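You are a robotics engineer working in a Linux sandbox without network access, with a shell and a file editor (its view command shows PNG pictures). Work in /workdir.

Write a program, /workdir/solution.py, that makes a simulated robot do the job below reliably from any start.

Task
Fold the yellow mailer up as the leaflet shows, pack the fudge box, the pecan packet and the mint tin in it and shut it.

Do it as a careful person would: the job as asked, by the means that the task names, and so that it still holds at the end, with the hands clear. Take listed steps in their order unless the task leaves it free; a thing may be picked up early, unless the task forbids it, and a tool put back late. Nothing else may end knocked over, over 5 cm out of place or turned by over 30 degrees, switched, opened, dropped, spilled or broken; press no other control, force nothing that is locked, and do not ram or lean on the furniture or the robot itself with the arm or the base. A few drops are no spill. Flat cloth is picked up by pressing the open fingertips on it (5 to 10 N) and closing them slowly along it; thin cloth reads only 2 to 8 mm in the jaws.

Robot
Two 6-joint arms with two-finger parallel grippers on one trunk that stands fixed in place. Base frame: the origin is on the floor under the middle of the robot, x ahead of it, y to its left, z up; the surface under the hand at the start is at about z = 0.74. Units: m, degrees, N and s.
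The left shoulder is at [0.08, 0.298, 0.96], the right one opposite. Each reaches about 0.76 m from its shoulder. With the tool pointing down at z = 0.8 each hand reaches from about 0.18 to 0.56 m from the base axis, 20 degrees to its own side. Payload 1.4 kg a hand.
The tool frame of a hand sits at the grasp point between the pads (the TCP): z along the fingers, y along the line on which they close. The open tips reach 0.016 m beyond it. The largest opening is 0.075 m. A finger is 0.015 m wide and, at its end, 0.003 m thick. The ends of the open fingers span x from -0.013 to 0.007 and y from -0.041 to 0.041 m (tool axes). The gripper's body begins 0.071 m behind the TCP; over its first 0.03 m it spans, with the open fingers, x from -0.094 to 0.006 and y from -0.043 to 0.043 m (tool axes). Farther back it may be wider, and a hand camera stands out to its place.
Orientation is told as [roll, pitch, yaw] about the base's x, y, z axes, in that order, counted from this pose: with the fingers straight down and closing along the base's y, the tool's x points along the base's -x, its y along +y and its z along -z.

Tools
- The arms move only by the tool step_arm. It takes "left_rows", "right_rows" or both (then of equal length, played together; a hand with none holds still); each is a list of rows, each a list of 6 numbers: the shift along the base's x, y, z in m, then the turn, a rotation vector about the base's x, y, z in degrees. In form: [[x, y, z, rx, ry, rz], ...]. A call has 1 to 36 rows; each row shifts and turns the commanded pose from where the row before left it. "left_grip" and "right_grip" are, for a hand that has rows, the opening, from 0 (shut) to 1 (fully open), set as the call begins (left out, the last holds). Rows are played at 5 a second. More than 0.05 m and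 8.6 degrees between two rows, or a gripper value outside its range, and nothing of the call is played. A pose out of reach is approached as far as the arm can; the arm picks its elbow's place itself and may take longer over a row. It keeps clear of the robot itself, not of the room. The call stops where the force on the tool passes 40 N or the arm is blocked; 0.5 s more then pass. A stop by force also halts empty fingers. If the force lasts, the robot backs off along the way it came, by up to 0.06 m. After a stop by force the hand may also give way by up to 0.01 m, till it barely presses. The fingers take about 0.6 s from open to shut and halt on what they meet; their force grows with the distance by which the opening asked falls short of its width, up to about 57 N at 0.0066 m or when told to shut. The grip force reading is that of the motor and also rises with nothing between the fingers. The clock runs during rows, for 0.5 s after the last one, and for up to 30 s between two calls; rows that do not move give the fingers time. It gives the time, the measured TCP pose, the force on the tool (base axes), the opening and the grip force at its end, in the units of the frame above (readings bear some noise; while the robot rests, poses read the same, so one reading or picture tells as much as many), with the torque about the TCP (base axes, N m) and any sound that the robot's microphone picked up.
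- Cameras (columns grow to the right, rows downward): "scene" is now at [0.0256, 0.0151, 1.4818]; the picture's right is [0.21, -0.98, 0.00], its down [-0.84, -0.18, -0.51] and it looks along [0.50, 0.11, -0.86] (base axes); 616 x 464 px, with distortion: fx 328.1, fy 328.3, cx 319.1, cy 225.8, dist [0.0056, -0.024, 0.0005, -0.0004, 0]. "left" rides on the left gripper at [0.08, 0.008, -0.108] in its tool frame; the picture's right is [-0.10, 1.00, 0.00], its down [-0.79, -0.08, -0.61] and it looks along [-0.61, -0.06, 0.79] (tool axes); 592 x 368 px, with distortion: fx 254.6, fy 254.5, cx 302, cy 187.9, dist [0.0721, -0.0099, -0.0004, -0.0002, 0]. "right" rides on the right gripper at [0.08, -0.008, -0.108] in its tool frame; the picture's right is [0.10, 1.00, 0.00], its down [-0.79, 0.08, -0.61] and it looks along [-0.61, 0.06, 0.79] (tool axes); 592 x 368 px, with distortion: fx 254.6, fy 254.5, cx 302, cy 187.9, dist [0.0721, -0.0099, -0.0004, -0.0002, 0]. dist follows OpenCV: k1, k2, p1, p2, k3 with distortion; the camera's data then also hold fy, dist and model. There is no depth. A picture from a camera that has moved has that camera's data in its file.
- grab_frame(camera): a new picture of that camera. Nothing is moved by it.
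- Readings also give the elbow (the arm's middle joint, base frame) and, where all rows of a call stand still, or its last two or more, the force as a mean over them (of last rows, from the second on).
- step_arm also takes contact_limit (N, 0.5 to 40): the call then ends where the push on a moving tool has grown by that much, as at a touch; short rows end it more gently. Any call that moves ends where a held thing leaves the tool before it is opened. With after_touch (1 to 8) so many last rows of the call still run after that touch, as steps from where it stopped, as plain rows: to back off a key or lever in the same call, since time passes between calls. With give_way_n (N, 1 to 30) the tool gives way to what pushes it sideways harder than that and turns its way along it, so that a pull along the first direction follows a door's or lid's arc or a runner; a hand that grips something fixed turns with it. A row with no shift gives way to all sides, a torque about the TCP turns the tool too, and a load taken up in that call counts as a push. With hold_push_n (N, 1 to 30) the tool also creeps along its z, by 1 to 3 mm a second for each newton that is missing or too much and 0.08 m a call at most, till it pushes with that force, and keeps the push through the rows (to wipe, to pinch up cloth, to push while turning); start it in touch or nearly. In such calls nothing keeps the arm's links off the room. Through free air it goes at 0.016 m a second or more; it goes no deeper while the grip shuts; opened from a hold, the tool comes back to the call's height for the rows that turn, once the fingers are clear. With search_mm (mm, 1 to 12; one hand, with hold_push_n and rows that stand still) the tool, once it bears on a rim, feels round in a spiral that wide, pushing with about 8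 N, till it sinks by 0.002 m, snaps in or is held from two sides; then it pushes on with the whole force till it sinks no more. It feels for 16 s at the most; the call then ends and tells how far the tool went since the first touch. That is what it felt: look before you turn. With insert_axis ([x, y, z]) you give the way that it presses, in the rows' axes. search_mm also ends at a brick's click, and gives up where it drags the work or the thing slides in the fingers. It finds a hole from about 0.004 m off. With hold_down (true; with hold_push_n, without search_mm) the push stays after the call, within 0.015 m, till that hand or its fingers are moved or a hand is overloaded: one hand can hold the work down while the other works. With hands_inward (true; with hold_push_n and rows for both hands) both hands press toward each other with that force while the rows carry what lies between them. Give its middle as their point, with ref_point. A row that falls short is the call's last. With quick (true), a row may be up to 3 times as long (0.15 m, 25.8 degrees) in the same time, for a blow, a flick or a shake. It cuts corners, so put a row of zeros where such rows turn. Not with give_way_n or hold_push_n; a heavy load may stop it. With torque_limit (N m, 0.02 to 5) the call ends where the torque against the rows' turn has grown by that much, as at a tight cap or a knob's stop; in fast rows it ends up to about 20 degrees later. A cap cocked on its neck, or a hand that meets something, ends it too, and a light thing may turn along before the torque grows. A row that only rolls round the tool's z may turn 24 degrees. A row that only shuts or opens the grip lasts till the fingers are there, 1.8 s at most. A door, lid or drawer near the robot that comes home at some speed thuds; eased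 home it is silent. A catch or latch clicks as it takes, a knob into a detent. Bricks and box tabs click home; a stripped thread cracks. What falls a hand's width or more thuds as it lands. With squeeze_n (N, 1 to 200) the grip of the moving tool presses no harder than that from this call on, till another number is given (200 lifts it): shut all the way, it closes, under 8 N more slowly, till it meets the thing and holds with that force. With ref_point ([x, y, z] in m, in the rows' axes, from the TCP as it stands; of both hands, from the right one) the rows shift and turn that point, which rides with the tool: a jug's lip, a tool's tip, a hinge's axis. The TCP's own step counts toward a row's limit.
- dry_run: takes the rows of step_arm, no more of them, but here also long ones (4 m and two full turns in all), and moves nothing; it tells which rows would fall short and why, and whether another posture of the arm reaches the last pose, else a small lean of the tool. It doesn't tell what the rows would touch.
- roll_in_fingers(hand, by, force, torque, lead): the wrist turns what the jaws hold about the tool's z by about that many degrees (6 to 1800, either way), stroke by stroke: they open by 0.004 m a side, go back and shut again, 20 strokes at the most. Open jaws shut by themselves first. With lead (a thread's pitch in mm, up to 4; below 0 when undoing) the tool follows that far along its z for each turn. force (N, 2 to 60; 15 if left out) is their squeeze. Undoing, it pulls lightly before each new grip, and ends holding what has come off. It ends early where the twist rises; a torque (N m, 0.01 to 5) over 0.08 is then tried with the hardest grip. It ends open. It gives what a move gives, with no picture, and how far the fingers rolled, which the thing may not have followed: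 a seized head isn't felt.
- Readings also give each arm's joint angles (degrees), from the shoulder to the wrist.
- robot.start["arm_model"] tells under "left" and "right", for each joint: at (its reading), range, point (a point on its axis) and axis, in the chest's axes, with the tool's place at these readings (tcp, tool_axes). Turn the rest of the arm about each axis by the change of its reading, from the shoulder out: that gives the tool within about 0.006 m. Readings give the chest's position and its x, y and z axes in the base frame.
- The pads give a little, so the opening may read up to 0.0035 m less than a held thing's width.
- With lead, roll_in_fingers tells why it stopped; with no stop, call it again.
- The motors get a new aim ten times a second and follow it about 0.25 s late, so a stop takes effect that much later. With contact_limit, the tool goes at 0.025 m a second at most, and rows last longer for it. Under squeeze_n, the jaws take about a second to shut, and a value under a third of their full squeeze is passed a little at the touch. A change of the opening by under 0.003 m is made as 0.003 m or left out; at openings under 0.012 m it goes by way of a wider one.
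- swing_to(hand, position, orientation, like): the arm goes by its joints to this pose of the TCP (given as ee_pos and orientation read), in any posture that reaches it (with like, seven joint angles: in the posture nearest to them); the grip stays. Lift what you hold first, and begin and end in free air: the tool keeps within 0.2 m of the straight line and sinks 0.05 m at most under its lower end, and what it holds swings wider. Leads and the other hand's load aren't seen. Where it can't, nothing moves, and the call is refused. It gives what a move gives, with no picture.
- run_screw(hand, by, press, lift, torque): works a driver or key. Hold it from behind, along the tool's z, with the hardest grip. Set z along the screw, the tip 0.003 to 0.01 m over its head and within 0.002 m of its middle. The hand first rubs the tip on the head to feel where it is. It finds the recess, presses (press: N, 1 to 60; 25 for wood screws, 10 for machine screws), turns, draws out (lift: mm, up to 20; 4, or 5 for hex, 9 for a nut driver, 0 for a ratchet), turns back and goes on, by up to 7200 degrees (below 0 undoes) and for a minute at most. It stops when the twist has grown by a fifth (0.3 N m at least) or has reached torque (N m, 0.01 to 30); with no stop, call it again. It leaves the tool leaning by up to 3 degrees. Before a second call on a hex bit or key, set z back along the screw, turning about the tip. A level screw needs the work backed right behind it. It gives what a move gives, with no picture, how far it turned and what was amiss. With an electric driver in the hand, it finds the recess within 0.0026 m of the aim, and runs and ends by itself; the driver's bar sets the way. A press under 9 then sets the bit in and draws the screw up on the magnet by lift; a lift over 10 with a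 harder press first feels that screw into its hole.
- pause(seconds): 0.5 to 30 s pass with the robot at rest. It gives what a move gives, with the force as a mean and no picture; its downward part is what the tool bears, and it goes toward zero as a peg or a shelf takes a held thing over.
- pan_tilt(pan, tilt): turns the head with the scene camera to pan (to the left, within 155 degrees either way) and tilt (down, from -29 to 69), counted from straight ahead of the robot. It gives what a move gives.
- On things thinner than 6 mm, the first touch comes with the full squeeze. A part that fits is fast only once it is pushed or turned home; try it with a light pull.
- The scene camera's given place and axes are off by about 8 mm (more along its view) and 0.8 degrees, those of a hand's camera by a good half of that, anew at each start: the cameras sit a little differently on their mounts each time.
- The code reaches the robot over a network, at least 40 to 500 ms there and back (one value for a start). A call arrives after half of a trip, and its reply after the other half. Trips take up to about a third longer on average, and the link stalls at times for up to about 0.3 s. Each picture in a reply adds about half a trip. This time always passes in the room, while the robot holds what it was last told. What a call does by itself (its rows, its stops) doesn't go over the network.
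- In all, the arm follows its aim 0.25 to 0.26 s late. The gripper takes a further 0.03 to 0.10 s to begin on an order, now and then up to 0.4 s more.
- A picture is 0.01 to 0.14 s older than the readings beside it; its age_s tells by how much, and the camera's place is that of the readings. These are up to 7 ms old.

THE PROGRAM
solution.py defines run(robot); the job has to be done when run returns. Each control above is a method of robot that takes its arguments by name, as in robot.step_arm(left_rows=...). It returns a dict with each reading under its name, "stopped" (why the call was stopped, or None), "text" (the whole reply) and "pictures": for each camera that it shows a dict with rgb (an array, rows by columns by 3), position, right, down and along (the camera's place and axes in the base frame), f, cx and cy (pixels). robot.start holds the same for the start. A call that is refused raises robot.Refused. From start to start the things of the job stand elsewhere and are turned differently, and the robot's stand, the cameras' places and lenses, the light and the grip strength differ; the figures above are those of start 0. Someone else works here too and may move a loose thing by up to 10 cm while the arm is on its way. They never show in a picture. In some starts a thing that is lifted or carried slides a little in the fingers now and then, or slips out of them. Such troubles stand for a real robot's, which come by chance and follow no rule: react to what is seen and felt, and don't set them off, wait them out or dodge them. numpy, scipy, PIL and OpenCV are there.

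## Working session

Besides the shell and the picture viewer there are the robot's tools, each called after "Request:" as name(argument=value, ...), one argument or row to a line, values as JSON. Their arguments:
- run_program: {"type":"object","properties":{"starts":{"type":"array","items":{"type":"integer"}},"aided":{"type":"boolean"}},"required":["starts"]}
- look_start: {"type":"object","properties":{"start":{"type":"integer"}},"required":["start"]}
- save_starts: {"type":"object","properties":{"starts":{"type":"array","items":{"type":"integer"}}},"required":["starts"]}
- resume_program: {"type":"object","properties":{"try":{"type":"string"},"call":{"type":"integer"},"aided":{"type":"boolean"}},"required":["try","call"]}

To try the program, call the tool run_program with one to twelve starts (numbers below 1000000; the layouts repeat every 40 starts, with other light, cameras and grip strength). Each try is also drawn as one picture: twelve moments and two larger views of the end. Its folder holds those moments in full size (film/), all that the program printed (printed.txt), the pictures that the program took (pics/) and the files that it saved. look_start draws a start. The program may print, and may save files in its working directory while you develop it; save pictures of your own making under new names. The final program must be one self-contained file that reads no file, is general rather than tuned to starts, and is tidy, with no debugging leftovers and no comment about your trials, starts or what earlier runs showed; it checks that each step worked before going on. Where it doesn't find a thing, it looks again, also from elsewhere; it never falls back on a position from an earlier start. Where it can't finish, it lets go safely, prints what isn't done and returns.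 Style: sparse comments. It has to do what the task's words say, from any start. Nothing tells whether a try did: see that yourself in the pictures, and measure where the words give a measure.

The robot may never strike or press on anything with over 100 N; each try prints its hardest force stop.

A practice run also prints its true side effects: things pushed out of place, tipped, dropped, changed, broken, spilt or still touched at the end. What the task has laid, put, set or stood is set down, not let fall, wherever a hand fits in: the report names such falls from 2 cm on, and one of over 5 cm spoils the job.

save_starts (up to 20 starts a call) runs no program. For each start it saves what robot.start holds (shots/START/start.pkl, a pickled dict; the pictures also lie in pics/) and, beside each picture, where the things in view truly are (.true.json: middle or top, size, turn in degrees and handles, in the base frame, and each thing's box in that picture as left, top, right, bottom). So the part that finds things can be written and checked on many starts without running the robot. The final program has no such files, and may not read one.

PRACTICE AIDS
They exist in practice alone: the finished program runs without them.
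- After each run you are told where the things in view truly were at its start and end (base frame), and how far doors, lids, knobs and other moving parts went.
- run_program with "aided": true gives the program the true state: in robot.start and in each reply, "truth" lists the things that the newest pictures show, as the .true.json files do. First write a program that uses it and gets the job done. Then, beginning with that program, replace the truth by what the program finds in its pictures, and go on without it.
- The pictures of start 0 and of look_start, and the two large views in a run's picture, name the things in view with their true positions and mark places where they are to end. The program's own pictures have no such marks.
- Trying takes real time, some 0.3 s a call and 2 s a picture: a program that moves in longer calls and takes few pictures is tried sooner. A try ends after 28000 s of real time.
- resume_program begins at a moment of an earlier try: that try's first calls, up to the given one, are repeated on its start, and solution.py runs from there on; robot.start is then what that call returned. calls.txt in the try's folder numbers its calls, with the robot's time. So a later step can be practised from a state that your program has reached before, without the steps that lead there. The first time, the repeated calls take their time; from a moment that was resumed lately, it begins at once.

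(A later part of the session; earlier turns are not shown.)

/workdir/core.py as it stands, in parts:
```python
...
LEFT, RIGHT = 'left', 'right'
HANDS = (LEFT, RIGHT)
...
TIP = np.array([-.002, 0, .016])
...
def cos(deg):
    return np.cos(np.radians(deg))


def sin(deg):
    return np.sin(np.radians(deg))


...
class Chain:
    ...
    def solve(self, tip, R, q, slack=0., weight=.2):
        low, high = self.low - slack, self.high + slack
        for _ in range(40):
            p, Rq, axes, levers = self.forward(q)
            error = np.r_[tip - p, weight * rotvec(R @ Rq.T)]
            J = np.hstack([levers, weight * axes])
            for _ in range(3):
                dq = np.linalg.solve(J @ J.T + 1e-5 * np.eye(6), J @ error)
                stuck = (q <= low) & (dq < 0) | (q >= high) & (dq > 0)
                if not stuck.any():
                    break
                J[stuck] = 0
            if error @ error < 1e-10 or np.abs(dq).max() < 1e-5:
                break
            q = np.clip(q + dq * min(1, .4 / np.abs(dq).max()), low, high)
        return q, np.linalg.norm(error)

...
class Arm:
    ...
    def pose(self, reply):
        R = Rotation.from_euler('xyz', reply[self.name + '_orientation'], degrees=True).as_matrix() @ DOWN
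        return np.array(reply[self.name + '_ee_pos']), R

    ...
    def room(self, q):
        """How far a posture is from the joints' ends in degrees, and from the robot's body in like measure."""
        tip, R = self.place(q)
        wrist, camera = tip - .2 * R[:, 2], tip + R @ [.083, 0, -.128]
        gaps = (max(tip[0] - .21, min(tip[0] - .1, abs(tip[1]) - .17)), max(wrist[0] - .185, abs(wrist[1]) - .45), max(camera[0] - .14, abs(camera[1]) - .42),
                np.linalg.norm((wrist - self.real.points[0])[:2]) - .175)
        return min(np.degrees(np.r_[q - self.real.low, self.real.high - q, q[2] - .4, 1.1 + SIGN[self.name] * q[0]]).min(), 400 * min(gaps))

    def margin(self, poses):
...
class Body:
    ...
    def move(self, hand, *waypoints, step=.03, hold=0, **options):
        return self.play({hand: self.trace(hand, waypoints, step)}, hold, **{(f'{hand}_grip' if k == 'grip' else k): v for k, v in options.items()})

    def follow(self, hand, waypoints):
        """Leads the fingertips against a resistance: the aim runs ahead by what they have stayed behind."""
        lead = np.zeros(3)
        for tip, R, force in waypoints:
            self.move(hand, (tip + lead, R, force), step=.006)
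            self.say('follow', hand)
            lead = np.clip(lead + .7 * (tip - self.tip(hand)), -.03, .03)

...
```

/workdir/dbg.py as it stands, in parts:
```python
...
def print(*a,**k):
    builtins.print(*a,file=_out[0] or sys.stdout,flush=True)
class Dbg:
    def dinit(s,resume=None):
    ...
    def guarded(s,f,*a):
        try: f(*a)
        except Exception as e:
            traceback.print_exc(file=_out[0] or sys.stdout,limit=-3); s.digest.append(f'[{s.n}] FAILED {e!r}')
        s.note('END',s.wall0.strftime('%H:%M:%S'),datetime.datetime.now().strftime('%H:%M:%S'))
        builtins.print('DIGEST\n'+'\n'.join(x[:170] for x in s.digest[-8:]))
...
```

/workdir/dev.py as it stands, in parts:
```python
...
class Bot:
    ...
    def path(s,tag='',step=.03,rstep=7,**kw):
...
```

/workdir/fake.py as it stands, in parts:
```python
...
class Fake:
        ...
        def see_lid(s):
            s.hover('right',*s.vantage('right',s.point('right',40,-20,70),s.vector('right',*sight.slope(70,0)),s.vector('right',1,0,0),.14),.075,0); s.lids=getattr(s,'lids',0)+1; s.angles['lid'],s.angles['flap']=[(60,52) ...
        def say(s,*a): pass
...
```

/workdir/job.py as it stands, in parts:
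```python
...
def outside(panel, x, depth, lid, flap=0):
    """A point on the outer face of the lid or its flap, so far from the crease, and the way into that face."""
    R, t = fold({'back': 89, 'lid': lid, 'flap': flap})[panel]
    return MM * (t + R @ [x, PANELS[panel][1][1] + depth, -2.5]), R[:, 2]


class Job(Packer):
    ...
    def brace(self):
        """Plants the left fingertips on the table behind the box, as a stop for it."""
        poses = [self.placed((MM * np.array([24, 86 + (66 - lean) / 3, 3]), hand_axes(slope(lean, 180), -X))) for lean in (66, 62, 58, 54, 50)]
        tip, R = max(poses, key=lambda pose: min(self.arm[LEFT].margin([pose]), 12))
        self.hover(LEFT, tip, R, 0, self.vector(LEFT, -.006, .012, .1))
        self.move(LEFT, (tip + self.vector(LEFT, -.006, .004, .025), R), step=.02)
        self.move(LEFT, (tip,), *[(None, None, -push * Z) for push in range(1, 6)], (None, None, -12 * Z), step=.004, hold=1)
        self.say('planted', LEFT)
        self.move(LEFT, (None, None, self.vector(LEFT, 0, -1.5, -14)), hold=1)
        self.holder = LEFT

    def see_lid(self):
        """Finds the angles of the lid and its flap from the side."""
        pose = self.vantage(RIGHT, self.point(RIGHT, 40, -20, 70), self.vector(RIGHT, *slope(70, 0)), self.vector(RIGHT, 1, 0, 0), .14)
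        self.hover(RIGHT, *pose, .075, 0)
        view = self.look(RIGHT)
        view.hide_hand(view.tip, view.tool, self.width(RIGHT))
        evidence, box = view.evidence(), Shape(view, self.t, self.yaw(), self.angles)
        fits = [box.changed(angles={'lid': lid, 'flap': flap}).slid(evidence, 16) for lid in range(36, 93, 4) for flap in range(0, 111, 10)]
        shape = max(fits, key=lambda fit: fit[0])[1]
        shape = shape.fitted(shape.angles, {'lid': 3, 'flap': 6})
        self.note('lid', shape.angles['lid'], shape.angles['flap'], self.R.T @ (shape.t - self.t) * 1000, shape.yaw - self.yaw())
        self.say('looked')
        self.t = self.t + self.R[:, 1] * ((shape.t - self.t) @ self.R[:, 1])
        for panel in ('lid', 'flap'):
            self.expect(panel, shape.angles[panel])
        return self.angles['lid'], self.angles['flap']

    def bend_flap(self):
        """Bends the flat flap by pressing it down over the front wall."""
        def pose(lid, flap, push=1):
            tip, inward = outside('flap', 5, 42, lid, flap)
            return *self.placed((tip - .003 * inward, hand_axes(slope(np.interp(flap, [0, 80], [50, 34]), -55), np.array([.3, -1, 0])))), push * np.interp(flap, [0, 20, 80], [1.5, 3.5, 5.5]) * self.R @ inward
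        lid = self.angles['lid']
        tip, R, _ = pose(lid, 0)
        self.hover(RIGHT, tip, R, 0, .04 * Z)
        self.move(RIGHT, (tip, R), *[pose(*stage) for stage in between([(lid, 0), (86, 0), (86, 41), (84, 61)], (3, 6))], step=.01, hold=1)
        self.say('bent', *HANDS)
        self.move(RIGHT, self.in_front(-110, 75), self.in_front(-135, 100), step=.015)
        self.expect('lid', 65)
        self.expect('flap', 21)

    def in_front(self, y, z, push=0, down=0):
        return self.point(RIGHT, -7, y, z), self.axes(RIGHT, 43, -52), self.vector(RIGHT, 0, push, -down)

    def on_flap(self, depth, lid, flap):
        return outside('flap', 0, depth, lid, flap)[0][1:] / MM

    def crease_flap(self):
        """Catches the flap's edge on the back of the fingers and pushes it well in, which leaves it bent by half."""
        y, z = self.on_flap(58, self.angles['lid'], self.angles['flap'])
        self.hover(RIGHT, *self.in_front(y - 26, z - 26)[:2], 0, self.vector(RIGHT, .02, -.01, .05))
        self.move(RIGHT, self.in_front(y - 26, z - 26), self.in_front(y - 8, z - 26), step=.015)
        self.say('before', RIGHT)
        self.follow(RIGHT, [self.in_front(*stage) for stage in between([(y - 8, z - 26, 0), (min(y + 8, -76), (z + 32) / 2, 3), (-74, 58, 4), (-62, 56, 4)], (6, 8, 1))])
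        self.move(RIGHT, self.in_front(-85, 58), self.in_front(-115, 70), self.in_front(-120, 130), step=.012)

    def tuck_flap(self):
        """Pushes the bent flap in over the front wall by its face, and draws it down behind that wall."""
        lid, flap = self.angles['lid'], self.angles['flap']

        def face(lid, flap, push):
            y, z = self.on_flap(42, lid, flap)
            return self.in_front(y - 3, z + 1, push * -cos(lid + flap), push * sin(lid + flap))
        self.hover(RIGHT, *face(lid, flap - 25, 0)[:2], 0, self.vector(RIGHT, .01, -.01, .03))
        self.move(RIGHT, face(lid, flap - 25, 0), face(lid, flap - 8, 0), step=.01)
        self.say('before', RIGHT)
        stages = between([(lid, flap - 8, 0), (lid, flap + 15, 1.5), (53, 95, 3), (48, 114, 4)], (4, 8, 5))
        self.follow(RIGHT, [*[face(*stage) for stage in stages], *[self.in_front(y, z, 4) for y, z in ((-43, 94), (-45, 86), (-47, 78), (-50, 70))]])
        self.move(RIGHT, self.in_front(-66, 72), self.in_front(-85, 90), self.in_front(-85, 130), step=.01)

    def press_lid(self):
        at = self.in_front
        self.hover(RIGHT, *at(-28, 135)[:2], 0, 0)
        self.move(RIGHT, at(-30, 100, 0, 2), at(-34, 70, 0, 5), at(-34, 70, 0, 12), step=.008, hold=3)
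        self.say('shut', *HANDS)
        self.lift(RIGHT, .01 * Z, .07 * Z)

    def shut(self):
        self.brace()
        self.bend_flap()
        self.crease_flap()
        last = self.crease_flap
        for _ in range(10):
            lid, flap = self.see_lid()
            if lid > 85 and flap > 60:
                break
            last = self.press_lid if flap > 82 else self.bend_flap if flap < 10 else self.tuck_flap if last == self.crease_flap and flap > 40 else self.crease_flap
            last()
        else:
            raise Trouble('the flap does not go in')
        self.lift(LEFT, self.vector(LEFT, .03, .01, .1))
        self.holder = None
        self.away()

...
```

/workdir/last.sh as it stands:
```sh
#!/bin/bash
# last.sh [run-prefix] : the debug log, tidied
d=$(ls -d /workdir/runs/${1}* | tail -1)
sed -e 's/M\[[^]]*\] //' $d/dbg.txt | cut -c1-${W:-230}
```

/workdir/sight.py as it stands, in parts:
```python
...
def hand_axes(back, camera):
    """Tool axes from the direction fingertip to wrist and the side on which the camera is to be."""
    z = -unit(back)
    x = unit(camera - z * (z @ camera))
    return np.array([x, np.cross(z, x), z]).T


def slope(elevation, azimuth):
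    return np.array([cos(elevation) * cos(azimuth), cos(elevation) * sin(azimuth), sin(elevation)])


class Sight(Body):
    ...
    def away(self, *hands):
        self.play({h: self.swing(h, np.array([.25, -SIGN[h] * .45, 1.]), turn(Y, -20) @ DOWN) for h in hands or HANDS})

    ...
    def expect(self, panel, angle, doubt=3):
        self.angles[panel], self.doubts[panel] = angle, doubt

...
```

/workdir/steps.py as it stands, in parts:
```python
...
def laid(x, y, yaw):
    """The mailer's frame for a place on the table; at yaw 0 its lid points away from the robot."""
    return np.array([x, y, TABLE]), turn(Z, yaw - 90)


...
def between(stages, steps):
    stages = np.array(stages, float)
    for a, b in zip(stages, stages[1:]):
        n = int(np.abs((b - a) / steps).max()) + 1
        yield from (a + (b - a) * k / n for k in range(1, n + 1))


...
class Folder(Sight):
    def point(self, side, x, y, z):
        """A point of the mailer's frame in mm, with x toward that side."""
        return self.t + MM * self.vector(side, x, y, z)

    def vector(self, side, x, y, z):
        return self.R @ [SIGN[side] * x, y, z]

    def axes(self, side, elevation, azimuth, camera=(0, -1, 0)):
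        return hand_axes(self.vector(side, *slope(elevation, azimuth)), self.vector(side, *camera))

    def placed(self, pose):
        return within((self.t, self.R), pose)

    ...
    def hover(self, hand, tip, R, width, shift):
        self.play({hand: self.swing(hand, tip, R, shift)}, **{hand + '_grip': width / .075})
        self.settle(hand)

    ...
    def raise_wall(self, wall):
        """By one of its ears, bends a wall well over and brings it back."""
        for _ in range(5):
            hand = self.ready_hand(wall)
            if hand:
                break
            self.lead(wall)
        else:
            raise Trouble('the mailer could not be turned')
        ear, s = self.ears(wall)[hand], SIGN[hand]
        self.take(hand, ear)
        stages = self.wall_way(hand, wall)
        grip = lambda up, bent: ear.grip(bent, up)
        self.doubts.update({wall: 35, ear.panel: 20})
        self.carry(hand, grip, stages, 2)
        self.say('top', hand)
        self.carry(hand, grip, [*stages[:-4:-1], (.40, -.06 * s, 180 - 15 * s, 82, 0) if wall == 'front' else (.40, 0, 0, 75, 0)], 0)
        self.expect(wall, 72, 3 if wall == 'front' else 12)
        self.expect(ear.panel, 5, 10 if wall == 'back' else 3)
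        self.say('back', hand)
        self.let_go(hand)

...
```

```bash
cd /workdir; cat > lidlog.sh <<'E'
W=200 ./last.sh $1 | sed -E 's/ (F|B|lfe|rfe|lbe|rbe|lo|ro|lt|rt|li|ri|lw|rw)=[-0-9.]+//g; s/ w0.0\/[0-9]+ //g; s/ t0//'
E
chmod +x lidlog.sh; for r in 094 095; do ./lidlog.sh $r; done
```

```text
resumed ('093_start0', 421)
[425] planted l[24 84 8] e[0 4 -5] F[0 0 12] | y-89 L=62 
[429] bent l[25 81 7] e[-1 6 -4] F[0 2 14]r[11 -78 44] e[-6 1 4] F[0 -4 6] | y-90 t1 L=87 T=44 
[433] before r[-2 -108 87] e[-5 3 7] F[0 -1 0] | y-90 L=68 T=20 
[434] follow r[-3 -107 82] e[-4 6 8] F[3 -4 1] | y-90 L=68 T=24 
[435] follow r[-3 -106 77] e[-7 14 13] F[2 -6 1] | y-90 L=68 T=28 
[436] follow r[-2 -105 70] e[-10 23 21] F[2 -7 1] | y-90 L=68 T=35 
[437] follow r[-2 -103 65] e[-14 34 28] F[3 -11 1] | y-90 L=68 T=43 
[438] follow r[-2 -79 70] e[-17 25 26] F[3 -7 0] | y-90 t8 L=67 T=64 
[439] follow r[-3 -71 65] e[-20 18 24] F[3 -6 -1] | y-90 t9 L=66 T=74 
[440] follow r[-4 -63 63] e[-22 10 20] F[3 -6 0] | y-90 t9 L=64 T=84 
[441] follow r[-5 -62 61] e[-23 5 18] F[3 -4 0] | y-90 t8 L=63 T=88 
[442] follow r[-6 -61 59] e[-23 2 17] F[3 -3 1] | y-90 t7 L=63 T=90 
[443] follow r[-7 -61 55] e[-22 3 18] F[3 -4 0] | y-91 t5 L=62 T=94 
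[447] 850s lid 66.89659226911125 46.795082116752056 [-2.92 -0.05  0.  ] -1.644948934348463
[447] looked  | y-91 L=64 
[450] before r[-5 -88 98] e[-2 3 4] F[0 1 1] | y-91 L=64 T=49 
[451] follow r[-4 -87 91] e[-3 3 5] F[0 1 0] | y-91 L=64 T=49 
[452] follow r[-7 -82 90] e[-2 4 5] F[1 -2 1] | y-91 L=64 T=51 
[453] follow r[-7 -79 86] e[-2 4 5] F[0 -2 2] | y-91 L=64 T=57 
[454] follow r[-6 -76 87] e[-2 5 7] F[1 -3 0] | y-91 L=65 T=58 
[455] follow r[-6 -70 90] e[-3 5 8] F[1 -3 1] | y-91 L=65 T=60 
[456] follow r[-6 -66 92] e[-3 6 8] F[1 -3 1] | y-91 L=64 T=61 
[457] follow r[-7 -62 95] e[-4 6 9] F[2 -4 2] | y-91 L=64 T=63 
[458] follow r[-7 -58 96] e[-4 9 10] F[1 -4 1] | y-91 L=64 T=64 
[459] follow r[-7 -56 96] e[-3 13 12] F[1 -7 1] | y-91 L=64 T=68 
[460] follow r[-7 -53 95] e[-3 19 15] F[0 -7 1] | y-91 L=64 T=77 
[461] follow r[-7 -50 94] e[-3 27 20] F[1 -9 1] | y-91 L=64 T=86 
[462] follow r[-11 -45 99] e[1 26 13] F[3 -11 4] | y-90 L=68 T=80 
[463] follow r[-12 -48 91] e[4 28 10] F[0 -10 4] | y-90 L=73 T=74 
[464] follow r[-11 -50 79] e[7 30 10] F[-1 -10 4] | y-90 L=79 T=73 
[465] follow r[-11 -51 73] e[10 30 8] F[-2 -9 3] | y-90 L=82 T=72 
[469] 881s lid 71.25456439266559 46.99388618040964 [-2.67  1.29  0.  ] -0.5345209112862364
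[469] looked  | y-90 L=69 
  <472> right hand out of reach, approached as far as the arm can: row 2 (row 2: the arm would meet the robot's body; short by 0.013 m and 1.0 degrees)
Traceback (most recent call last):
  File "/workdir/job.py", line 122, in crease_flap
    self.move(RIGHT, self.in_front(y - 26, z - 26), self.in_front(y - 8, z - 26), step=.015)
    ~~~~~~~~~^^^^^^^^^^^^^^^^^^^^^^^^^^^^^^^^^^^^^^^^^^^^^^^^^^^^^^^^^^^^^^^^^^^^^^^^^^^^^^^
  File "/workdir/core.py", line 206, in move
    return self.play({hand: self.trace(hand, waypoints, step)}, hold, **{(f'{hand}_grip' if k == 'grip' else k): v for k, v in options.items()})
           ~~~~~~~~~^^^^^^^^^^^^^^^^^^^^^^^^^^^^^^^^^^^^^^^^^^^^^^^^^^^^^^^^^^^^^^^^^^^^^^^^^^^^^^^^^^^^^^^^^^^^^^^^^^^^^^^^^^^^^^^^^^^^^^^^^^^^
  File "/workdir/core.py", line 269, in play
    raise Trouble('a move fell short')
core.Trouble: a move fell short
[472] 887s END 02:52:22 02:53:45
resumed ('093_start3', 494)
[498] planted l[21 85 8] e[3 3 -5] F[0 -1 12] | y-86 L=61 
[502] bent l[22 82 7] e[2 5 -4] F[-1 0 14]r[11 -74 48] e[-6 -4 0] F[1 -5 6] | y-87 L=87 T=45 
[506] before r[-4 -108 88] e[-3 3 5] F[2 -1 0] | y-87 L=70 T=21 
[507] follow r[-5 -104 86] e[-2 3 3] F[0 -4 1] | y-87 L=70 T=23 
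[508] follow r[-5 -102 79] e[-3 8 8] F[2 -5 2] | y-87 L=70 T=30 
[509] follow r[-4 -101 74] e[-5 15 13] F[2 -6 2] | y-87 L=70 T=36 
[510] follow r[-3 -99 68] e[-8 23 19] F[2 -8 1] | y-87 L=70 T=41 
[511] follow r[-3 -95 61] e[-11 31 25] F[3 -10 -1] | y-87 L=69 T=51 
[512] follow r[-3 -71 65] e[-13 19 22] F[2 -6 -1] | y-87 t4 L=63 T=78 
[513] follow r[-4 -62 63] e[-15 10 17] F[2 -5 0] | y-87 t3 L=61 T=88 
[514] follow r[-6 -60 62] e[-15 3 13] F[1 -3 0] | y-87 t1 L=57 T=95 
[515] follow r[-6 -58 61] e[-16 -2 10] F[2 -3 0] | y-87 L=56 T=99 
[516] follow r[-7 -56 60] e[-15 -5 7] F[2 -3 0] | y-87 L=56 T=101 
  <517> right hand out of reach, approached as far as the arm can: row 6 (row 6: the arm would meet the robot's body; short by 0.01 m and 0.0 degrees) 
Traceback (most recent call last):
  File "/workdir/job.py", line 125, in crease_flap
    self.move(RIGHT, self.in_front(-85, 58), self.in_front(-115, 70), self.in_front(-120, 130), step=.012)
    ~~~~~~~~~^^^^^^^^^^^^^^^^^^^^^^^^^^^^^^^^^^^^^^^^^^^^^^^^^^^^^^^^^^^^^^^^^^^^^^^^^^^^^^^^^^^^^^^^^^^^^
  File "/workdir/core.py", line 206, in move
    return self.play({hand: self.trace(hand, waypoints, step)}, hold, **{(f'{hand}_grip' if k == 'grip' else k): v for k, v in options.items()})
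           ~~~~~~~~~^^^^^^^^^^^^^^^^^^^^^^^^^^^^^^^^^^^^^^^^^^^^^^^^^^^^^^^^^^^^^^^^^^^^^^^^^^^^^^^^^^^^^^^^^^^^^^^^^^^^^^^^^^^^^^^^^^^^^^^^^^^^
  File "/workdir/core.py", line 269, in play
    raise Trouble('a move fell short')
core.Trouble: a move fell short
[517] 1080s END 03:13:21 03:13:56
```

```bash
cd /workdir && cat > solution.py <<'E'
import sys; sys.path.insert(0,'/workdir')
from dbg import *
from job import *
class B(Dbg,Job):
    def go(self):
        self.t,self.R=laid(.45,0,0); h=RIGHT; a=self.arm[h]
        self.away()
        hull=np.array([p for up,back,thick in FINGER for s in(-1,1) for p in ((.005,0,-up),(.005,s*thick,-up),(-back,0,-up))])
        for el,az,cam in [(45,-50,(0,-1,0)),(43,-52,(0,-1,0)),(45,-45,(0,-1,0)),(52,-55,(0,-1,0)),(45,-45,(-.7,-1,0)),(45,-42,(-1,-.5,0)),(45,-40,(-1,-.3,0)),(50,-45,(-1,-.4,0)),(38,-42,(-1,-.5,0)),(55,-45,(-1,-.3,0)),(45,-35,(-1,0,0)),(34,-55,(.3,-1,0)),(40,-45,(.3,-1,0))]:
            R0=hand_axes(slope(el,az),np.array(cam,float)); k=(hull@R0.T)[6:12]; R=self.R@R0
            self.hover(h,np.array([.41,0,.9]),R,0,0); o=[]
            for z in (.79,.83):
                p=a.command[0]; goal=np.array([.39,0,z])-R@TIP
                r=self.robot.dry_run(right_rows=[[*(goal-p),0,0,0]]+[[-.005,0,0,0,0,0]]*30)
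                m=re.search(r'row (\d+)',r['text']); x=.39-.005*(int(m[1])-1) if m else 0
                tip=np.array([x,0,z]); o.append(f"{x:.3f} w{(tip-.2*R[:,2]).round(3)} c{(tip+R@[.083,0,-.128]).round(3)}")
            print(el,az,cam,'over',round(np.degrees(np.arctan2(k[:,1],k[:,2])).max()),'room',round(a.margin([(np.array([.39,0,.8]),R)])),*o,r['text'][-0:][:0])
        print(r['text'][:400])
def run(robot):
    b=B(robot); b.dinit(); b.guarded(b.go)
E
```

```text
(no output)
```

Request:
run_program(
  starts=[0],
  aided=true,
)

```text
start 0: the program ran to its end; ended at 38 s after 53 calls; force stops 0; side effects: none; picture: runs/096_start0/film.png
truly, at the start (base frame, m): yellow mailer middle [0.4, 0.108, 0.741], turned -89.0 degrees; fudge box middle [0.301, 0.407, 0.749], turned -158.0 degrees; yellow mailer inside top [0.404, 0.108, 0.743], turned -89.0 degrees; pecan packet middle [0.553, 0.327, 0.748], turned -106.0 degrees; mint tin middle [0.438, -0.321, 0.748], turned 178.0 degrees; yellow mailer right front ear middle [0.317, -0.007, 0.741], turned to -0.0 degrees (shut 90.0, open 0.0); yellow mailer left front ear middle [0.313, 0.22, 0.741], turned to -0.0 degrees (shut 90.0, open 0.0); yellow mailer right outer wall middle [0.402, -0.018, 0.741], turned to -0.0 degrees (shut 90.0, open 0.0); yellow mailer front wall middle [0.314, 0.106, 0.741], turned to 0.0 degrees (shut 90.0, open 0.0); yellow mailer right wall top middle [0.403, -0.054, 0.741], turned to 0.0 degrees (shut 90.0, open 0.0); yellow mailer left wall top middle [0.398, 0.27, 0.741], turned to 0.0 degrees (shut 90.0, open 0.0); yellow mailer right inner wall middle [0.403, -0.089, 0.741], turned to 0.0 degrees (shut 90.0, open 0.0); yellow mailer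 left inner wall middle [0.397, 0.305, 0.741], turned to 0.0 degrees (shut 90.0, open 0.0); yellow mailer left outer wall middle [0.398, 0.234, 0.741], turned to -0.0 degrees (shut 90.0, open 0.0); yellow mailer left back ear middle [0.483, 0.223, 0.741], turned to 0.0 degrees (shut 90.0, open 0.0); yellow mailer right back ear middle [0.487, -0.004, 0.741], turned to 0.0 degrees (shut 90.0, open 0.0)
truly, at the end (base frame, m): yellow mailer middle [0.4, 0.108, 0.741], turned -89.0 degrees; fudge box middle [0.301, 0.407, 0.749], turned -158.0 degrees; yellow mailer inside top [0.404, 0.108, 0.743], turned -89.0 degrees; pecan packet middle [0.553, 0.327, 0.748], turned -106.0 degrees; yellow mailer right outer wall middle [0.402, -0.018, 0.741], turned to -0.0 degrees (shut 90.0, open 0.0); yellow mailer right wall top middle [0.403, -0.054, 0.741], turned to 0.0 degrees (shut 90.0, open 0.0); yellow mailer right front ear middle [0.317, -0.007, 0.741], turned to -0.0 degrees (shut 90.0, open 0.0); yellow mailer right inner wall middle [0.403, -0.089, 0.741], turned to 0.0 degrees (shut 90.0, open 0.0); yellow mailer right back ear middle [0.487, -0.004, 0.741], turned to 0.0 degrees (shut 90.0, open 0.0); yellow mailer front wall middle [0.314, 0.106, 0.741], turned to 0.0 degrees (shut 90.0, open 0.0); yellow mailer back wall middle [0.487, 0.109, 0.741], turned to -0.0 degrees (shut 90.0, open 0.0); yellow mailer right lid wing middle [0.573, 0.005, 0.741], turned to 0.0 degrees (shut 90.0, open 0.0); yellow mailer lid middle [0.572, 0.111, 0.741], turned to -0.0 degrees (shut 90.0, open 0.0); yellow mailer left front ear middle [0.313, 0.22, 0.741], turned to -0.0 degrees (shut 90.0, open 0.0); yellow mailer left outer wall middle [0.398, 0.234, 0.741], turned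 to -0.0 degrees (shut 90.0, open 0.0); yellow mailer left back ear middle [0.483, 0.223, 0.741], turned to 0.0 degrees (shut 90.0, open 0.0)
truly, parts that move: yellow mailer right front ear turns from 90 (shut) to 0 (open) degrees: -0 at the start, -0 to -0 on the way, -0 at the end; yellow mailer left front ear turns from 90 (shut) to 0 (open) degrees: -0 at the start, -0 to -0 on the way, -0 at the end; yellow mailer right outer wall turns from 90 (shut) to 0 (open) degrees: -0 at the start, -0 to -0 on the way, -0 at the end; yellow mailer front wall turns from 90 (shut) to 0 (open) degrees: 0 at the start, 0 to 0 on the way, 0 at the end; yellow mailer right wall top turns from 90 (shut) to 0 (open) degrees: 0 at the start, 0 to 0 on the way, 0 at the end; yellow mailer left wall top turns from 90 (shut) to 0 (open) degrees: 0 at the start, 0 to 0 on the way, 0 at the end; yellow mailer right inner wall turns from 90 (shut) to 0 (open) degrees: 0 at the start, 0 to 0 on the way, 0 at the end; yellow mailer left inner wall turns from 90 (shut) to 0 (open) degrees: 0 at the start, 0 to 0 on the way, 0 at the end
DIGEST
[27] 37s END 03:17:03 03:17:28 | M[0.4, 0.108, 0.741] y-89 t0
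```

```bash
cd /workdir && W=420 ./last.sh 096 | sed 's/  */ /g'
```

```text
45 -50 (0, -1, 0) over 16 room 39 0.320 w[ 0.212 -0.091 0.931] c[ 0.181 -0.034 0.843] 0.000 w[-0.108 -0.091 0.971] c[-0.139 -0.034 0.883] 
43 -52 (0, -1, 0) over 13 room 36 0.325 w[ 0.21 -0.09 0.926] c[ 0.183 -0.031 0.837] 0.300 w[ 0.185 -0.09 0.966] c[ 0.158 -0.031 0.877] 
45 -45 (0, -1, 0) over 19 room 42 0.315 w[ 0.215 -0.1 0.931] c[ 0.179 -0.04 0.847] 0.000 w[-0.1 -0.1 0.971] c[-0.136 -0.04 0.887] 
52 -55 (0, -1, 0) over 17 room 42 0.315 w[ 0.214 -0.071 0.948] c[ 0.179 -0.028 0.853] 0.000 w[-0.101 -0.071 0.988] c[-0.136 -0.028 0.893] 
45 -45 (-0.7, -1, 0) over 20 room 41 0.300 w[ 0.2 -0.1 0.931] c[ 0.173 -0.011 0.873] 0.000 w[-0.1 -0.1 0.971] c[-0.127 -0.011 0.913] 
45 -42 (-1, -0.5, 0) over 15 room 24 0.000 w[-0.095 -0.105 0.931] c[-0.109 -0.002 0.896] 0.000 w[-0.095 -0.105 0.971] c[-0.109 -0.002 0.936] 
45 -40 (-1, -0.3, 0) over 10 room 16 0.240 w[ 0.149 -0.108 0.931] c[ 0.14 -0.002 0.905] 0.240 w[ 0.149 -0.108 0.971] c[ 0.14 -0.002 0.945] 
50 -45 (-1, -0.4, 0) over 7 room 18 0.000 w[-0.091 -0.091 0.943] c[-0.1 0.012 0.905] 0.000 w[-0.091 -0.091 0.983] c[-0.1 0.012 0.945] 
38 -42 (-1, -0.5, 0) over 16 room 25 0.000 w[-0.105 -0.117 0.913] c[-0.119 -0.012 0.884] 0.000 w[-0.105 -0.117 0.953] c[-0.119 -0.012 0.924] 
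55 -45 (-1, -0.3, 0) over 2 room 13 0.275 w[ 0.194 -0.081 0.954] c[0.189 0.021 0.914] 0.270 w[ 0.189 -0.081 0.994] c[0.184 0.021 0.954] 
45 -35 (-1, 0, 0) over -5 room 0 0.380 w[ 0.299 -0.116 0.931] c[ 0.304 -0.006 0.922] 0.380 w[ 0.299 -0.116 0.971] c[ 0.304 -0.006 0.962] 
34 -55 (0.3, -1, 0) over 2 room 28 0.325 w[ 0.189 -0.095 0.902] c[ 0.181 -0.049 0.802] 0.325 w[ 0.189 -0.095 0.942] c[ 0.181 -0.049 0.842] 
40 -45 (0.3, -1, 0) over 13 room 39 0.315 w[ 0.207 -0.108 0.919] c[ 0.179 -0.061 0.824] 0.310 w[ 0.202 -0.108 0.959] c[ 0.174 -0.061 0.864] 
right hand would fall short: row 17, 18, 19, 20, 21, 22, 23, 24, 25, 26, 27, 28, 29, 30, 31 (row 17: the arm would meet the robot's body; short by 0.008 m and 0.0 degrees; no clear posture reaches the last pose from here; it does with the tool turned by [-12.0, 2.0, -8.0] degrees about the base axes)
[27] 37s END 03:17:03 03:17:28
```

```bash
cd /workdir && python3 - <<'E'
s=open('job.py').read()
a=s.index("        poses = [self.placed((MM * np.array([24, 86"); b=s.index("    def see_lid(self):")
s=s[:a]+'''        poses = [self.placed((MM * np.array([24, 75 + (66 - lean) / 4, 3]), hand_axes(slope(lean, 180), -X))) for lean in (66, 62, 58, 54, 50)]
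        tip, R = max(poses, key=lambda pose: min(self.arm[LEFT].margin([(pose[0] + .014 * self.R[:, 1], pose[1])]), 12))
        self.hover(LEFT, tip, R, 0, self.vector(LEFT, -.006, .02, .1))
        self.move(LEFT, (tip + self.vector(LEFT, -.006, .012, .022), R), (tip + self.vector(LEFT, -.006, -.005, .02),), step=.015)
        self.move(LEFT, (tip,), *[(None, None, -push * Z) for push in range(1, 6)], (None, None, -12 * Z), step=.004, hold=1)
        self.say('planted', LEFT)
        self.move(LEFT, (None, None, self.vector(LEFT, 0, -2, -15)), hold=1)
        self.holder = LEFT

'''+s[b:]
a=s.index("    def bend_flap(self):"); b=s.index("    def press_lid(self):")
s=s[:a]+'''    def in_front(self, y, z, push=0, down=0):
        return self.point(RIGHT, -12, y, z), self.axes(RIGHT, 47, -44, (-1, -.5, 0)), self.vector(RIGHT, 0, push, -down)

    def on_flap(self, lid, flap, push=0):
        """The right fingertips on the flap's outer face, pushing into it."""
        _, y, z = outside('flap', 0, 43, lid, flap)[0] / MM
        return self.in_front(y + 3 * cos(lid + flap), z + 1, -push * cos(lid + flap), push * sin(lid + flap))

    def bend_flap(self):
        """Bends the flat flap by pressing it down over the front wall."""
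        lid = self.angles['lid']
        self.hover(RIGHT, *self.on_flap(lid, -15)[:2], 0, .03 * Z)
        self.move(RIGHT, *[self.on_flap(*stage) for stage in between([(lid, -15, 0), (lid, 0, 1), (86, 0, 1.5), (86, 20, 3.5), (84, 60, 5.5)], (4, 7, 2))], hold=1)
        self.say('bent', *HANDS)
        self.move(RIGHT, self.in_front(-110, 75), self.in_front(-135, 100), step=.015)
        self.expect('lid', 68)
        self.expect('flap', 21)

    def crease_flap(self):
        """Catches the flap's edge on the back of the fingers and pushes it well in, which leaves it bent by half and the lid high."""
        _, y, z = outside('flap', 0, 58, self.angles['lid'], self.angles['flap'])[0] / MM
        z -= 24
        self.hover(RIGHT, *self.in_front(y - 26, z)[:2], 0, self.vector(RIGHT, .02, -.01, .05))
        self.move(RIGHT, self.in_front(y - 26, z), self.in_front(y - 8, z), step=.015)
        self.say('before', RIGHT)
        stages = between([(y - 8, z, 0), (y - 4, z - 3, 3), (max(y, -100), 64, 6), (-78, 64, 6), (-64, 72, 6), (-51, 73, 6)], (7, 10, 3))
        self.follow(RIGHT, [self.in_front(*stage) for stage in stages])
        self.move(RIGHT, self.in_front(-73, 92, 3), self.in_front(-85, 116), self.in_front(-120, 125), step=.008)

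    def tuck_flap(self):
        """Pushes the bent flap in over the front wall by its face, and draws it down behind that wall."""
        lid, flap = self.angles['lid'], self.angles['flap']
        self.hover(RIGHT, *self.on_flap(lid, flap - 25)[:2], 0, self.vector(RIGHT, .01, -.01, .03))
        self.move(RIGHT, self.on_flap(lid, flap - 25), self.on_flap(lid, flap - 8), step=.01)
        self.say('before', RIGHT)
        stages = between([(lid, flap - 8, 0), (lid + 2, flap + 15, 2), (51, 95, 4.5), (49, 114, 6)], (4, 8, 5))
        self.follow(RIGHT, [*[self.on_flap(*stage) for stage in stages], *[self.in_front(y, z, 6) for y, z in ((-44, 92), (-46, 85), (-48, 78), (-51, 70))]])
        self.move(RIGHT, self.in_front(-66, 72), self.in_front(-85, 90), self.in_front(-85, 130), step=.01)

'''+s[b:]
s=s.replace("self.tuck_flap if last == self.crease_flap and flap > 40 else","self.tuck_flap if last == self.crease_flap and flap > 40 and lid < 61 else")
s=s.replace("for _ in range(10):\n            lid, flap","for _ in range(5):\n            lid, flap")
open('job.py','w').write(s)
s=open('core.py').read()
s=s.replace("max(camera[0] - .14, abs(camera[1]) - .42),\n","max(camera[0] - .14, abs(camera[1]) - .42),\n                max(camera[0] - .18, abs(camera[1]) - .2, camera[2] - .865), ").replace(",                 np.linalg",", np.linalg")
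s=s.replace("            self.say('follow', hand)\n","            self.say('follow '+str(np.round(self.R.T@(tip-self.tip(hand))*1e3).astype(int)), hand)\n")
open('core.py','w').write(s)
E
sed -n '/def room/,/def margin/p' core.py; python3 fake.py 0 3 11 39
cat > solution.py <<'E'
import sys; sys.path.insert(0,'/workdir')
from dbg import *
from job import *
class B(Dbg,Job):
    def go(self):
        self.shut()
def run(robot):
    b=B(robot); b.dinit([('093_start0',421),('093_start3',494),('093_start7',423)]); b.guarded(b.go)
E
cp solution.py tmp/shut_wrap.py
cat > lidlog.sh <<'E'
W=200 ./last.sh $1 | sed -E 's/ (F|B|lfe|rfe|lbe|rbe|lo|ro|lt|rt|li|ri|lw|rw)=[-0-9.]+//g; s/ w0.0\/[0-9]+ //g; s/ t0//; s/(follow .*\]) e\[[^]]*\]/\1/; s/  */ /g; s/([0-9]\.[0-9])[0-9]+/\1/g'
E
```

```text
    def room(self, q):
        """How far a posture is from the joints' ends in degrees, and from the robot's body in like measure."""
        tip, R = self.place(q)
        wrist, camera = tip - .2 * R[:, 2], tip + R @ [.083, 0, -.128]
        gaps = (max(tip[0] - .21, min(tip[0] - .1, abs(tip[1]) - .17)), max(wrist[0] - .185, abs(wrist[1]) - .45), max(camera[0] - .14, abs(camera[1]) - .42),
                max(camera[0] - .18, abs(camera[1]) - .2, camera[2] - .865), np.linalg.norm((wrist - self.real.points[0])[:2]) - .175)
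        return min(np.degrees(np.r_[q - self.real.low, self.real.high - q, q[2] - .4, 1.1 + SIGN[self.name] * q[0]]).min(), 400 * min(gaps))

    def margin(self, poses):
0 848s 460 park mint [ 0.44 -0.38]; park peca [0.52 0.42]; lead; lead; lead; lead; park fudg [0.32 0.4 ]
3 790s 429 park peca [0.51 0.44]; lead; lead; lead
11 807s 440 park fudg [0.32 0.38]; park peca [0.24 0.46]; lead; lead; park mint [ 0.3  -0.42]
39 819s 446 park mint [ 0.32 -0.38]; rake pecan packet; park peca [0.38 0.38]; park fudg [0.28 0.42]; lead; lead
```

Request:
resume_program(
  try="093_start0",
  call=421,
  aided=true,
)

```text
start 0: the program ran to its end; ended at 1004 s after 126 calls; force stops 0; side effects: none; picture: runs/097_start0/film.png
truly, at the start (base frame, m): yellow mailer middle [0.4, 0.108, 0.741], turned -89.0 degrees; fudge box middle [0.301, 0.407, 0.749], turned -158.0 degrees; yellow mailer inside top [0.404, 0.108, 0.743], turned -89.0 degrees; pecan packet middle [0.553, 0.327, 0.748], turned -106.0 degrees; mint tin middle [0.438, -0.321, 0.748], turned 178.0 degrees; yellow mailer right front ear middle [0.317, -0.007, 0.741], turned to -0.0 degrees (shut 90.0, open 0.0); yellow mailer left front ear middle [0.313, 0.22, 0.741], turned to -0.0 degrees (shut 90.0, open 0.0); yellow mailer right outer wall middle [0.402, -0.018, 0.741], turned to -0.0 degrees (shut 90.0, open 0.0); yellow mailer front wall middle [0.314, 0.106, 0.741], turned to 0.0 degrees (shut 90.0, open 0.0); yellow mailer right wall top middle [0.403, -0.054, 0.741], turned to 0.0 degrees (shut 90.0, open 0.0); yellow mailer left wall top middle [0.398, 0.27, 0.741], turned to 0.0 degrees (shut 90.0, open 0.0); yellow mailer right inner wall middle [0.403, -0.089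, 0.741], turned to 0.0 degrees (shut 90.0, open 0.0); yellow mailer left inner wall middle [0.397, 0.305, 0.741], turned to 0.0 degrees (shut 90.0, open 0.0); yellow mailer left outer wall middle [0.398, 0.234, 0.741], turned to -0.0 degrees (shut 90.0, open 0.0); yellow mailer left back ear middle [0.483, 0.223, 0.741], turned to 0.0 degrees (shut 90.0, open 0.0); yellow mailer right back ear middle [0.487, -0.004, 0.741], turned to 0.0 degrees (shut 90.0, open 0.0)
truly, at the end (base frame, m): yellow mailer middle [0.436, -0.005, 0.741], turned -84.0 degrees; pecan packet middle [0.433, -0.004, 0.769], turned 6.0 degrees; mint tin middle [0.438, -0.002, 0.786], turned -173.0 degrees; yellow mailer back wall middle [0.49, 0.0, 0.774], turned to 89.9 degrees (shut 90.0, open 0.0); yellow mailer tuck flap middle [0.406, -0.009, 0.891], turned to 66.5 degrees (shut 90.0, open 0.0); yellow mailer right inner wall middle [0.445, -0.091, 0.776], turned to 99.4 degrees (shut 90.0, open 0.0); yellow mailer lid middle [0.462, -0.003, 0.851], turned to 32.3 degrees (shut 90.0, open 0.0); yellow mailer right outer wall middle [0.446, -0.098, 0.774], turned to 89.6 degrees (shut 90.0, open 0.0); yellow mailer front wall middle [0.383, -0.011, 0.774], turned to 90.4 degrees (shut 90.0, open 0.0); yellow mailer right lid wing middle [0.451, -0.088, 0.838], turned to 86.9 degrees (shut 90.0, open 0.0); yellow mailer left inner wall middle [0.427, 0.08, 0.776], turned to 98.0 degrees (shut 90.0, open 0.0); yellow mailer left outer wall middle [0.426, 0.088, 0.774], turned to 89.6 degrees (shut 90.0, open 0.0); yellow mailer left wall top middle [0.427, 0.084, 0.807], turned to 81.3 degrees (shut 90.0, open 0.0); yellow mailer left lid wing middle [0.433, 0.078, 0.838], turned to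 86.9 degrees (shut 90.0, open 0.0); leaflet middle [0.806, 0.205, 0.873], turned -84.0 degrees
truly, parts that move: yellow mailer right front ear turns from 90 (shut) to 0 (open) degrees: -0 at the start, -0 to -0 on the way, -0 at the end; yellow mailer left front ear turns from 90 (shut) to 0 (open) degrees: -0 at the start, -0 to 89.5 on the way, 89.5 at the end; yellow mailer right outer wall turns from 90 (shut) to 0 (open) degrees: -0 at the start, -0 to 89.7 on the way, 89.6 at the end; yellow mailer front wall turns from 90 (shut) to 0 (open) degrees: 0 at the start, 0 to 91.3 on the way, 90.4 at the end; yellow mailer right wall top turns from 90 (shut) to 0 (open) degrees: 0 at the start, 0 to 79.9 on the way, 79.9 at the end; yellow mailer left wall top turns from 90 (shut) to 0 (open) degrees: 0 at the start, 0 to 81.3 on the way, 81.3 at the end; yellow mailer right inner wall turns from 90 (shut) to 0 (open) degrees: 0 at the start, 0 to 99.4 on the way, 99.4 at the end; yellow mailer left inner wall turns from 90 (shut) to 0 (open) degrees: 0 at the start, 0 to 98 on the way, 98 at the end
DIGEST
[547] FAILED Trouble('the flap does not go in')
[547] 1004s END 03:19:02 03:22:05 | M[0.436, -0.005, 0.741] y-84 t0 F=90 B=90 lo=89.6 lt=81.3 li=98.0 ro=89.6 rt=79.9 ri=99.4 L=32 lw=87 rw=87 T=66
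```

```bash
cd /workdir; ./lidlog.sh 097
```

```text
resumed ('093_start0', 421)
[425] planted l[25 75 8] e[-1 2 -5] F[2 0 16] | y-86 L=65 
[429] bent l[26 71 6] e[-2 6 -3] F[1 1 18]r[-7 -83 50] e[-5 4 -2] F[8 -11 11] | y-87 L=86 T=48 
[433] before r[-10 -109 83] e[-2 2 5] F[1 -1 1] | y-87 L=79 T=22 
[434] follow [-1 -6 -2] r[-11 -99 88] F[1 -1 0] | y-87 L=79 T=22 
[435] follow [ 0 -10 -6] r[-12 -93 91] F[0 0 0] | y-87 L=79 T=22 
[436] follow [ -2 -11 -5] r[-10 -91 83] F[1 0 1] | y-87 L=79 T=22 
[437] follow [ -1 -11 -9] r[-11 -90 80] F[1 -1 2] | y-87 L=79 T=23 
[438] follow [ 0 -10 -7] r[-12 -89 71] F[0 1 1] | y-87 L=83 T=23 
[439] follow [ 0 -6 -2] r[-12 -87 66] F[1 -2 1] | y-87 L=86 T=24 
[440] follow [ 2 -4 -1] r[-14 -85 65] F[1 -2 2] | y-87 L=86 T=24 
[441] follow [ 3 -2 0] r[-15 -82 64] F[0 -3 2] | y-87 L=87 T=24 
[442] follow [ 3 -1 -2] r[-15 -77 66] F[0 -3 2] | y-87 L=87 T=24 
[443] follow [ 2 -1 -1] r[-14 -73 67] F[0 -2 3] | y-87 L=87 T=24 
[444] follow [1 0 0] r[-13 -68 69] F[-1 -2 1] | y-87 L=87 T=23 
[445] follow [0 0 0] r[-12 -64 72] F[1 -3 0] | y-87 L=87 T=22 
[446] follow [-1 4 1] r[-11 -61 71] F[1 -5 2] | y-87 L=87 T=22 
[447] follow [0 9 2] r[-12 -60 71] F[4 -8 6] | y-87 L=88 T=20 
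[451] 857s lid 80.3 17.0 [ 0.2 -13.5 0. ] 3.0
[451] looked | y-87 L=78 T=19 
[454] before r[-9 -116 53] e[-3 2 5] F[1 -1 1] | y-87 L=78 T=19 
[455] follow [-1 -2 0] r[-11 -110 56] F[0 -2 1] | y-87 L=78 T=21 
[456] follow [-1 -1 1] r[-11 -108 54] F[1 -5 0] | y-87 L=78 T=23 
[457] follow [-2 2 3] r[-10 -107 56] F[0 -6 -1] | y-87 L=76 T=26 
[458] follow [-1 2 2] r[-11 -102 62] F[1 -8 -2] | y-87 L=71 T=36 
[459] follow [-1 -2 -1] r[-11 -93 65] F[1 -8 1] | y-87 t4 L=71 T=44 
[460] follow [-1 1 1] r[-11 -90 63] F[2 -8 1] | y-87 t5 L=71 T=49 
[461] follow [-1 -2 -1] r[-11 -81 65] F[2 -8 1] | y-87 t8 L=71 T=56 
[462] follow [-1 -3 -1] r[-11 -75 65] F[2 -8 1] | y-87 t10 L=70 T=62 
[463] follow [-1 -1 0] r[-11 -72 67] F[1 -7 0] | y-87 t11 L=70 T=64 
[464] follow [ 0 -2 0] r[-12 -67 70] F[1 -5 -1] | y-87 t11 L=67 T=70 
[465] follow [ 0 -5 -4] r[-12 -59 76] F[2 -6 -1] | y-87 t11 L=61 T=78 
[466] follow [ 1 -3 -3] r[-13 -55 75] F[1 -5 0] | y-87 t11 L=60 T=83 
[467] follow [ 1 -2 -2] r[-13 -49 75] F[1 -6 0] | y-87 t11 L=58 T=90 
[471] 887s lid 45.9 47.1 [-2.0 4.7 0. ] 3.5
[471] looked | y-86 L=46 
[474] before r[-11 -64 144] e[-1 3 4] F[1 0 0] | y-86 L=46 T=45 
[475] follow [-2 1 4] r[-10 -64 137] F[0 0 1] | y-86 L=46 T=49 
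[476] follow [-2 3 5] r[-10 -67 129] F[0 0 2] | y-86 L=49 T=52 
[477] follow [-2 3 4] r[-10 -67 124] F[2 -2 1] | y-86 L=50 T=56 
[478] follow [-3 2 4] r[-9 -65 117] F[0 -3 2] | y-86 L=52 T=60 
[479] follow [-3 1 3] r[-9 -63 112] F[2 -3 2] | y-86 L=52 T=67 
[480] follow [-2 1 3] r[-10 -61 108] F[2 -4 2] | y-86 L=53 T=73 
[481] follow [-2 1 1] r[-10 -58 105] F[1 -4 2] | y-86 L=53 T=78 
[482] follow [-1 0 0] r[-11 -54 100] F[1 -6 2] | y-86 L=53 T=86 
[483] follow [-1 0 1] r[-11 -50 98] F[1 -6 0] | y-86 L=53 T=92 
[484] follow [-1 -4 -3] r[-11 -42 101] F[2 -5 1] | y-86 L=49 T=104 
[485] follow [ 3 -11 -12] r[-15 -31 109] F[2 -5 2] | y-86 L=47 T=116 
[486] follow [ 11 -16 -23] r[-23 -28 115] F[0 -4 2] | y-86 L=44 T=117 
[487] follow [ 2 -12 -8] r[-14 -34 93] F[0 -2 1] | y-86 L=44 T=118 
[488] follow [-1 -9 -6] r[-11 -39 84] F[0 -1 2] | y-86 L=44 T=115 
[489] follow [-1 -6 -4] r[-11 -45 74] F[1 -1 2] | y-86 L=48 T=111 
[493] 919s lid 49.9 66.5 [-2.0 1.3 0. ] 2.8
[493] looked | y-86 L=49 
[496] before r[-11 -88 85] e[-1 2 3] F[1 -1 1] | y-86 L=49 T=66 
[497] follow [-1 -1 0] r[-11 -82 87] F[1 -2 1] | y-86 L=48 T=67 
[498] follow [-1 -5 -2] r[-11 -76 88] F[2 -3 1] | y-86 L=46 T=72 
[499] follow [ 0 -8 -5] r[-12 -72 83] F[0 -1 1] | y-86 L=45 T=79 
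[500] follow [ 0 -12 -9] r[-12 -66 80] F[-1 -1 0] | y-86 L=45 T=85 
[501] follow [ -1 -14 -10] r[-11 -63 74] F[0 -1 1] | y-86 L=45 T=88 
[502] follow [-1 -9 -4] r[-11 -69 68] F[1 0 1] | y-86 L=45 T=82 
[503] follow [-2 -6 -1] r[-10 -67 68] F[1 -2 1] | y-86 L=45 T=82 
[504] follow [-2 -2 4] r[-10 -66 65] F[1 -3 1] | y-86 L=45 T=85 
[505] follow [-1 -2 2] r[-11 -62 70] F[0 -2 -1] | y-86 L=42 T=88 
[506] follow [ 0 -2 -1] r[-12 -56 74] F[2 -3 0] | y-86 L=38 T=93 
[507] follow [0 0 2] r[-12 -51 71] F[1 -4 0] | y-86 L=37 T=99 
[511] 949s lid 32.0 69.3 [-2.2 -1.3 0. ] 4.4
[511] looked | y-85 L=32 T=66 
[514] before r[-9 -45 155] e[-3 3 2] F[1 -1 1] | y-85 L=32 T=66 
[515] follow [-2 3 4] r[-10 -46 146] F[2 -1 2] | y-85 L=34 T=69 
[516] follow [-2 3 4] r[-10 -47 140] F[2 -3 2] | y-85 L=35 T=74 
[517] follow [-3 2 5] r[-9 -44 133] F[1 -3 0] | y-85 L=36 T=82 
[518] follow [-2 -2 2] r[-10 -44 129] F[1 -3 1] | y-85 L=37 T=87 
[519] follow [-2 -3 1] r[-10 -46 122] F[1 0 1] | y-85 L=40 T=89 
[520] follow [-2 -3 -1] r[-10 -48 116] F[2 -1 2] | y-85 L=43 T=90 
[521] follow [-2 -3 -1] r[-10 -50 109] F[1 -1 2] | y-85 L=46 T=92 
[522] follow [-2 -5 -2] r[-10 -49 103] F[1 -1 1] | y-85 L=49 T=96 
[523] follow [-2 -4 -1] r[-10 -46 101] F[2 -2 2] | y-85 L=49 T=101 
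[524] follow [-1 -2 -2] r[-11 -43 100] F[2 -5 1] | y-85 L=49 T=105 
[525] follow [ 3 -6 -8] r[-15 -35 105] F[2 -4 1] | y-85 L=49 T=111 
[526] follow [ 11 -9 -17] r[-23 -35 109] F[0 -3 1] | y-85 L=49 T=110 
[527] follow [ 6 -5 -8] r[-18 -41 93] F[0 -1 1] | y-85 L=49 T=110 
[528] follow [ 0 -3 -3] r[-12 -45 81] F[1 -1 2] | y-85 L=49 T=110 
[529] follow [ 0 -5 -4] r[-12 -46 74] F[-1 -2 1] | y-85 L=50 T=109 
[533] 982s lid 51.2 66.4 [-1.7 2.1 0. ] 4.3
[533] looked | y-85 L=50 
[536] before r[-10 -87 84] e[-2 0 1] F[1 -1 0] | y-85 L=50 T=66 
[537] follow [-1 -2 -1] r[-11 -82 85] F[0 -3 1] | y-85 L=50 T=67 
[538] follow [-1 -4 0] r[-11 -79 83] F[2 -3 2] | y-85 L=50 T=71 
[539] follow [ 0 -11 -6] r[-12 -70 79] F[0 -1 0] | y-85 L=47 T=82 
[540] follow [ 1 -16 -11] r[-13 -62 75] F[0 -1 1] | y-85 L=46 T=90 
[541] follow [ 0 -12 -8] r[-12 -66 72] F[0 0 1] | y-84 L=46 T=85 
[542] follow [ 0 -6 -3] r[-12 -67 70] F[0 0 1] | y-84 L=46 T=83 
[543] follow [-1 -3 1] r[-11 -66 68] F[0 -3 1] | y-84 L=46 T=84 
[544] follow [-1 0 3] r[-11 -64 69] F[1 -2 -1] | y-84 L=46 T=86 
[545] follow [-1 0 0] r[-11 -58 72] F[0 -3 -1] | y-84 L=42 T=92 
[546] follow [-1 1 2] r[-11 -52 71] F[1 -3 1] | y-84 L=39 T=99 
Traceback (most recent call last):
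 File "/workdir/dbg.py", line 75, in guarded
 try: f(*a)
 ~^^^^
 File "solution.py", line 6, in go
 self.shut()
 ~~~~~~~~~^^
 File "/workdir/job.py", line 156, in shut
 raise Trouble('the flap does not go in')
core.Trouble: the flap does not go in
[547] 1004s END 03:19:02 03:22:05
```

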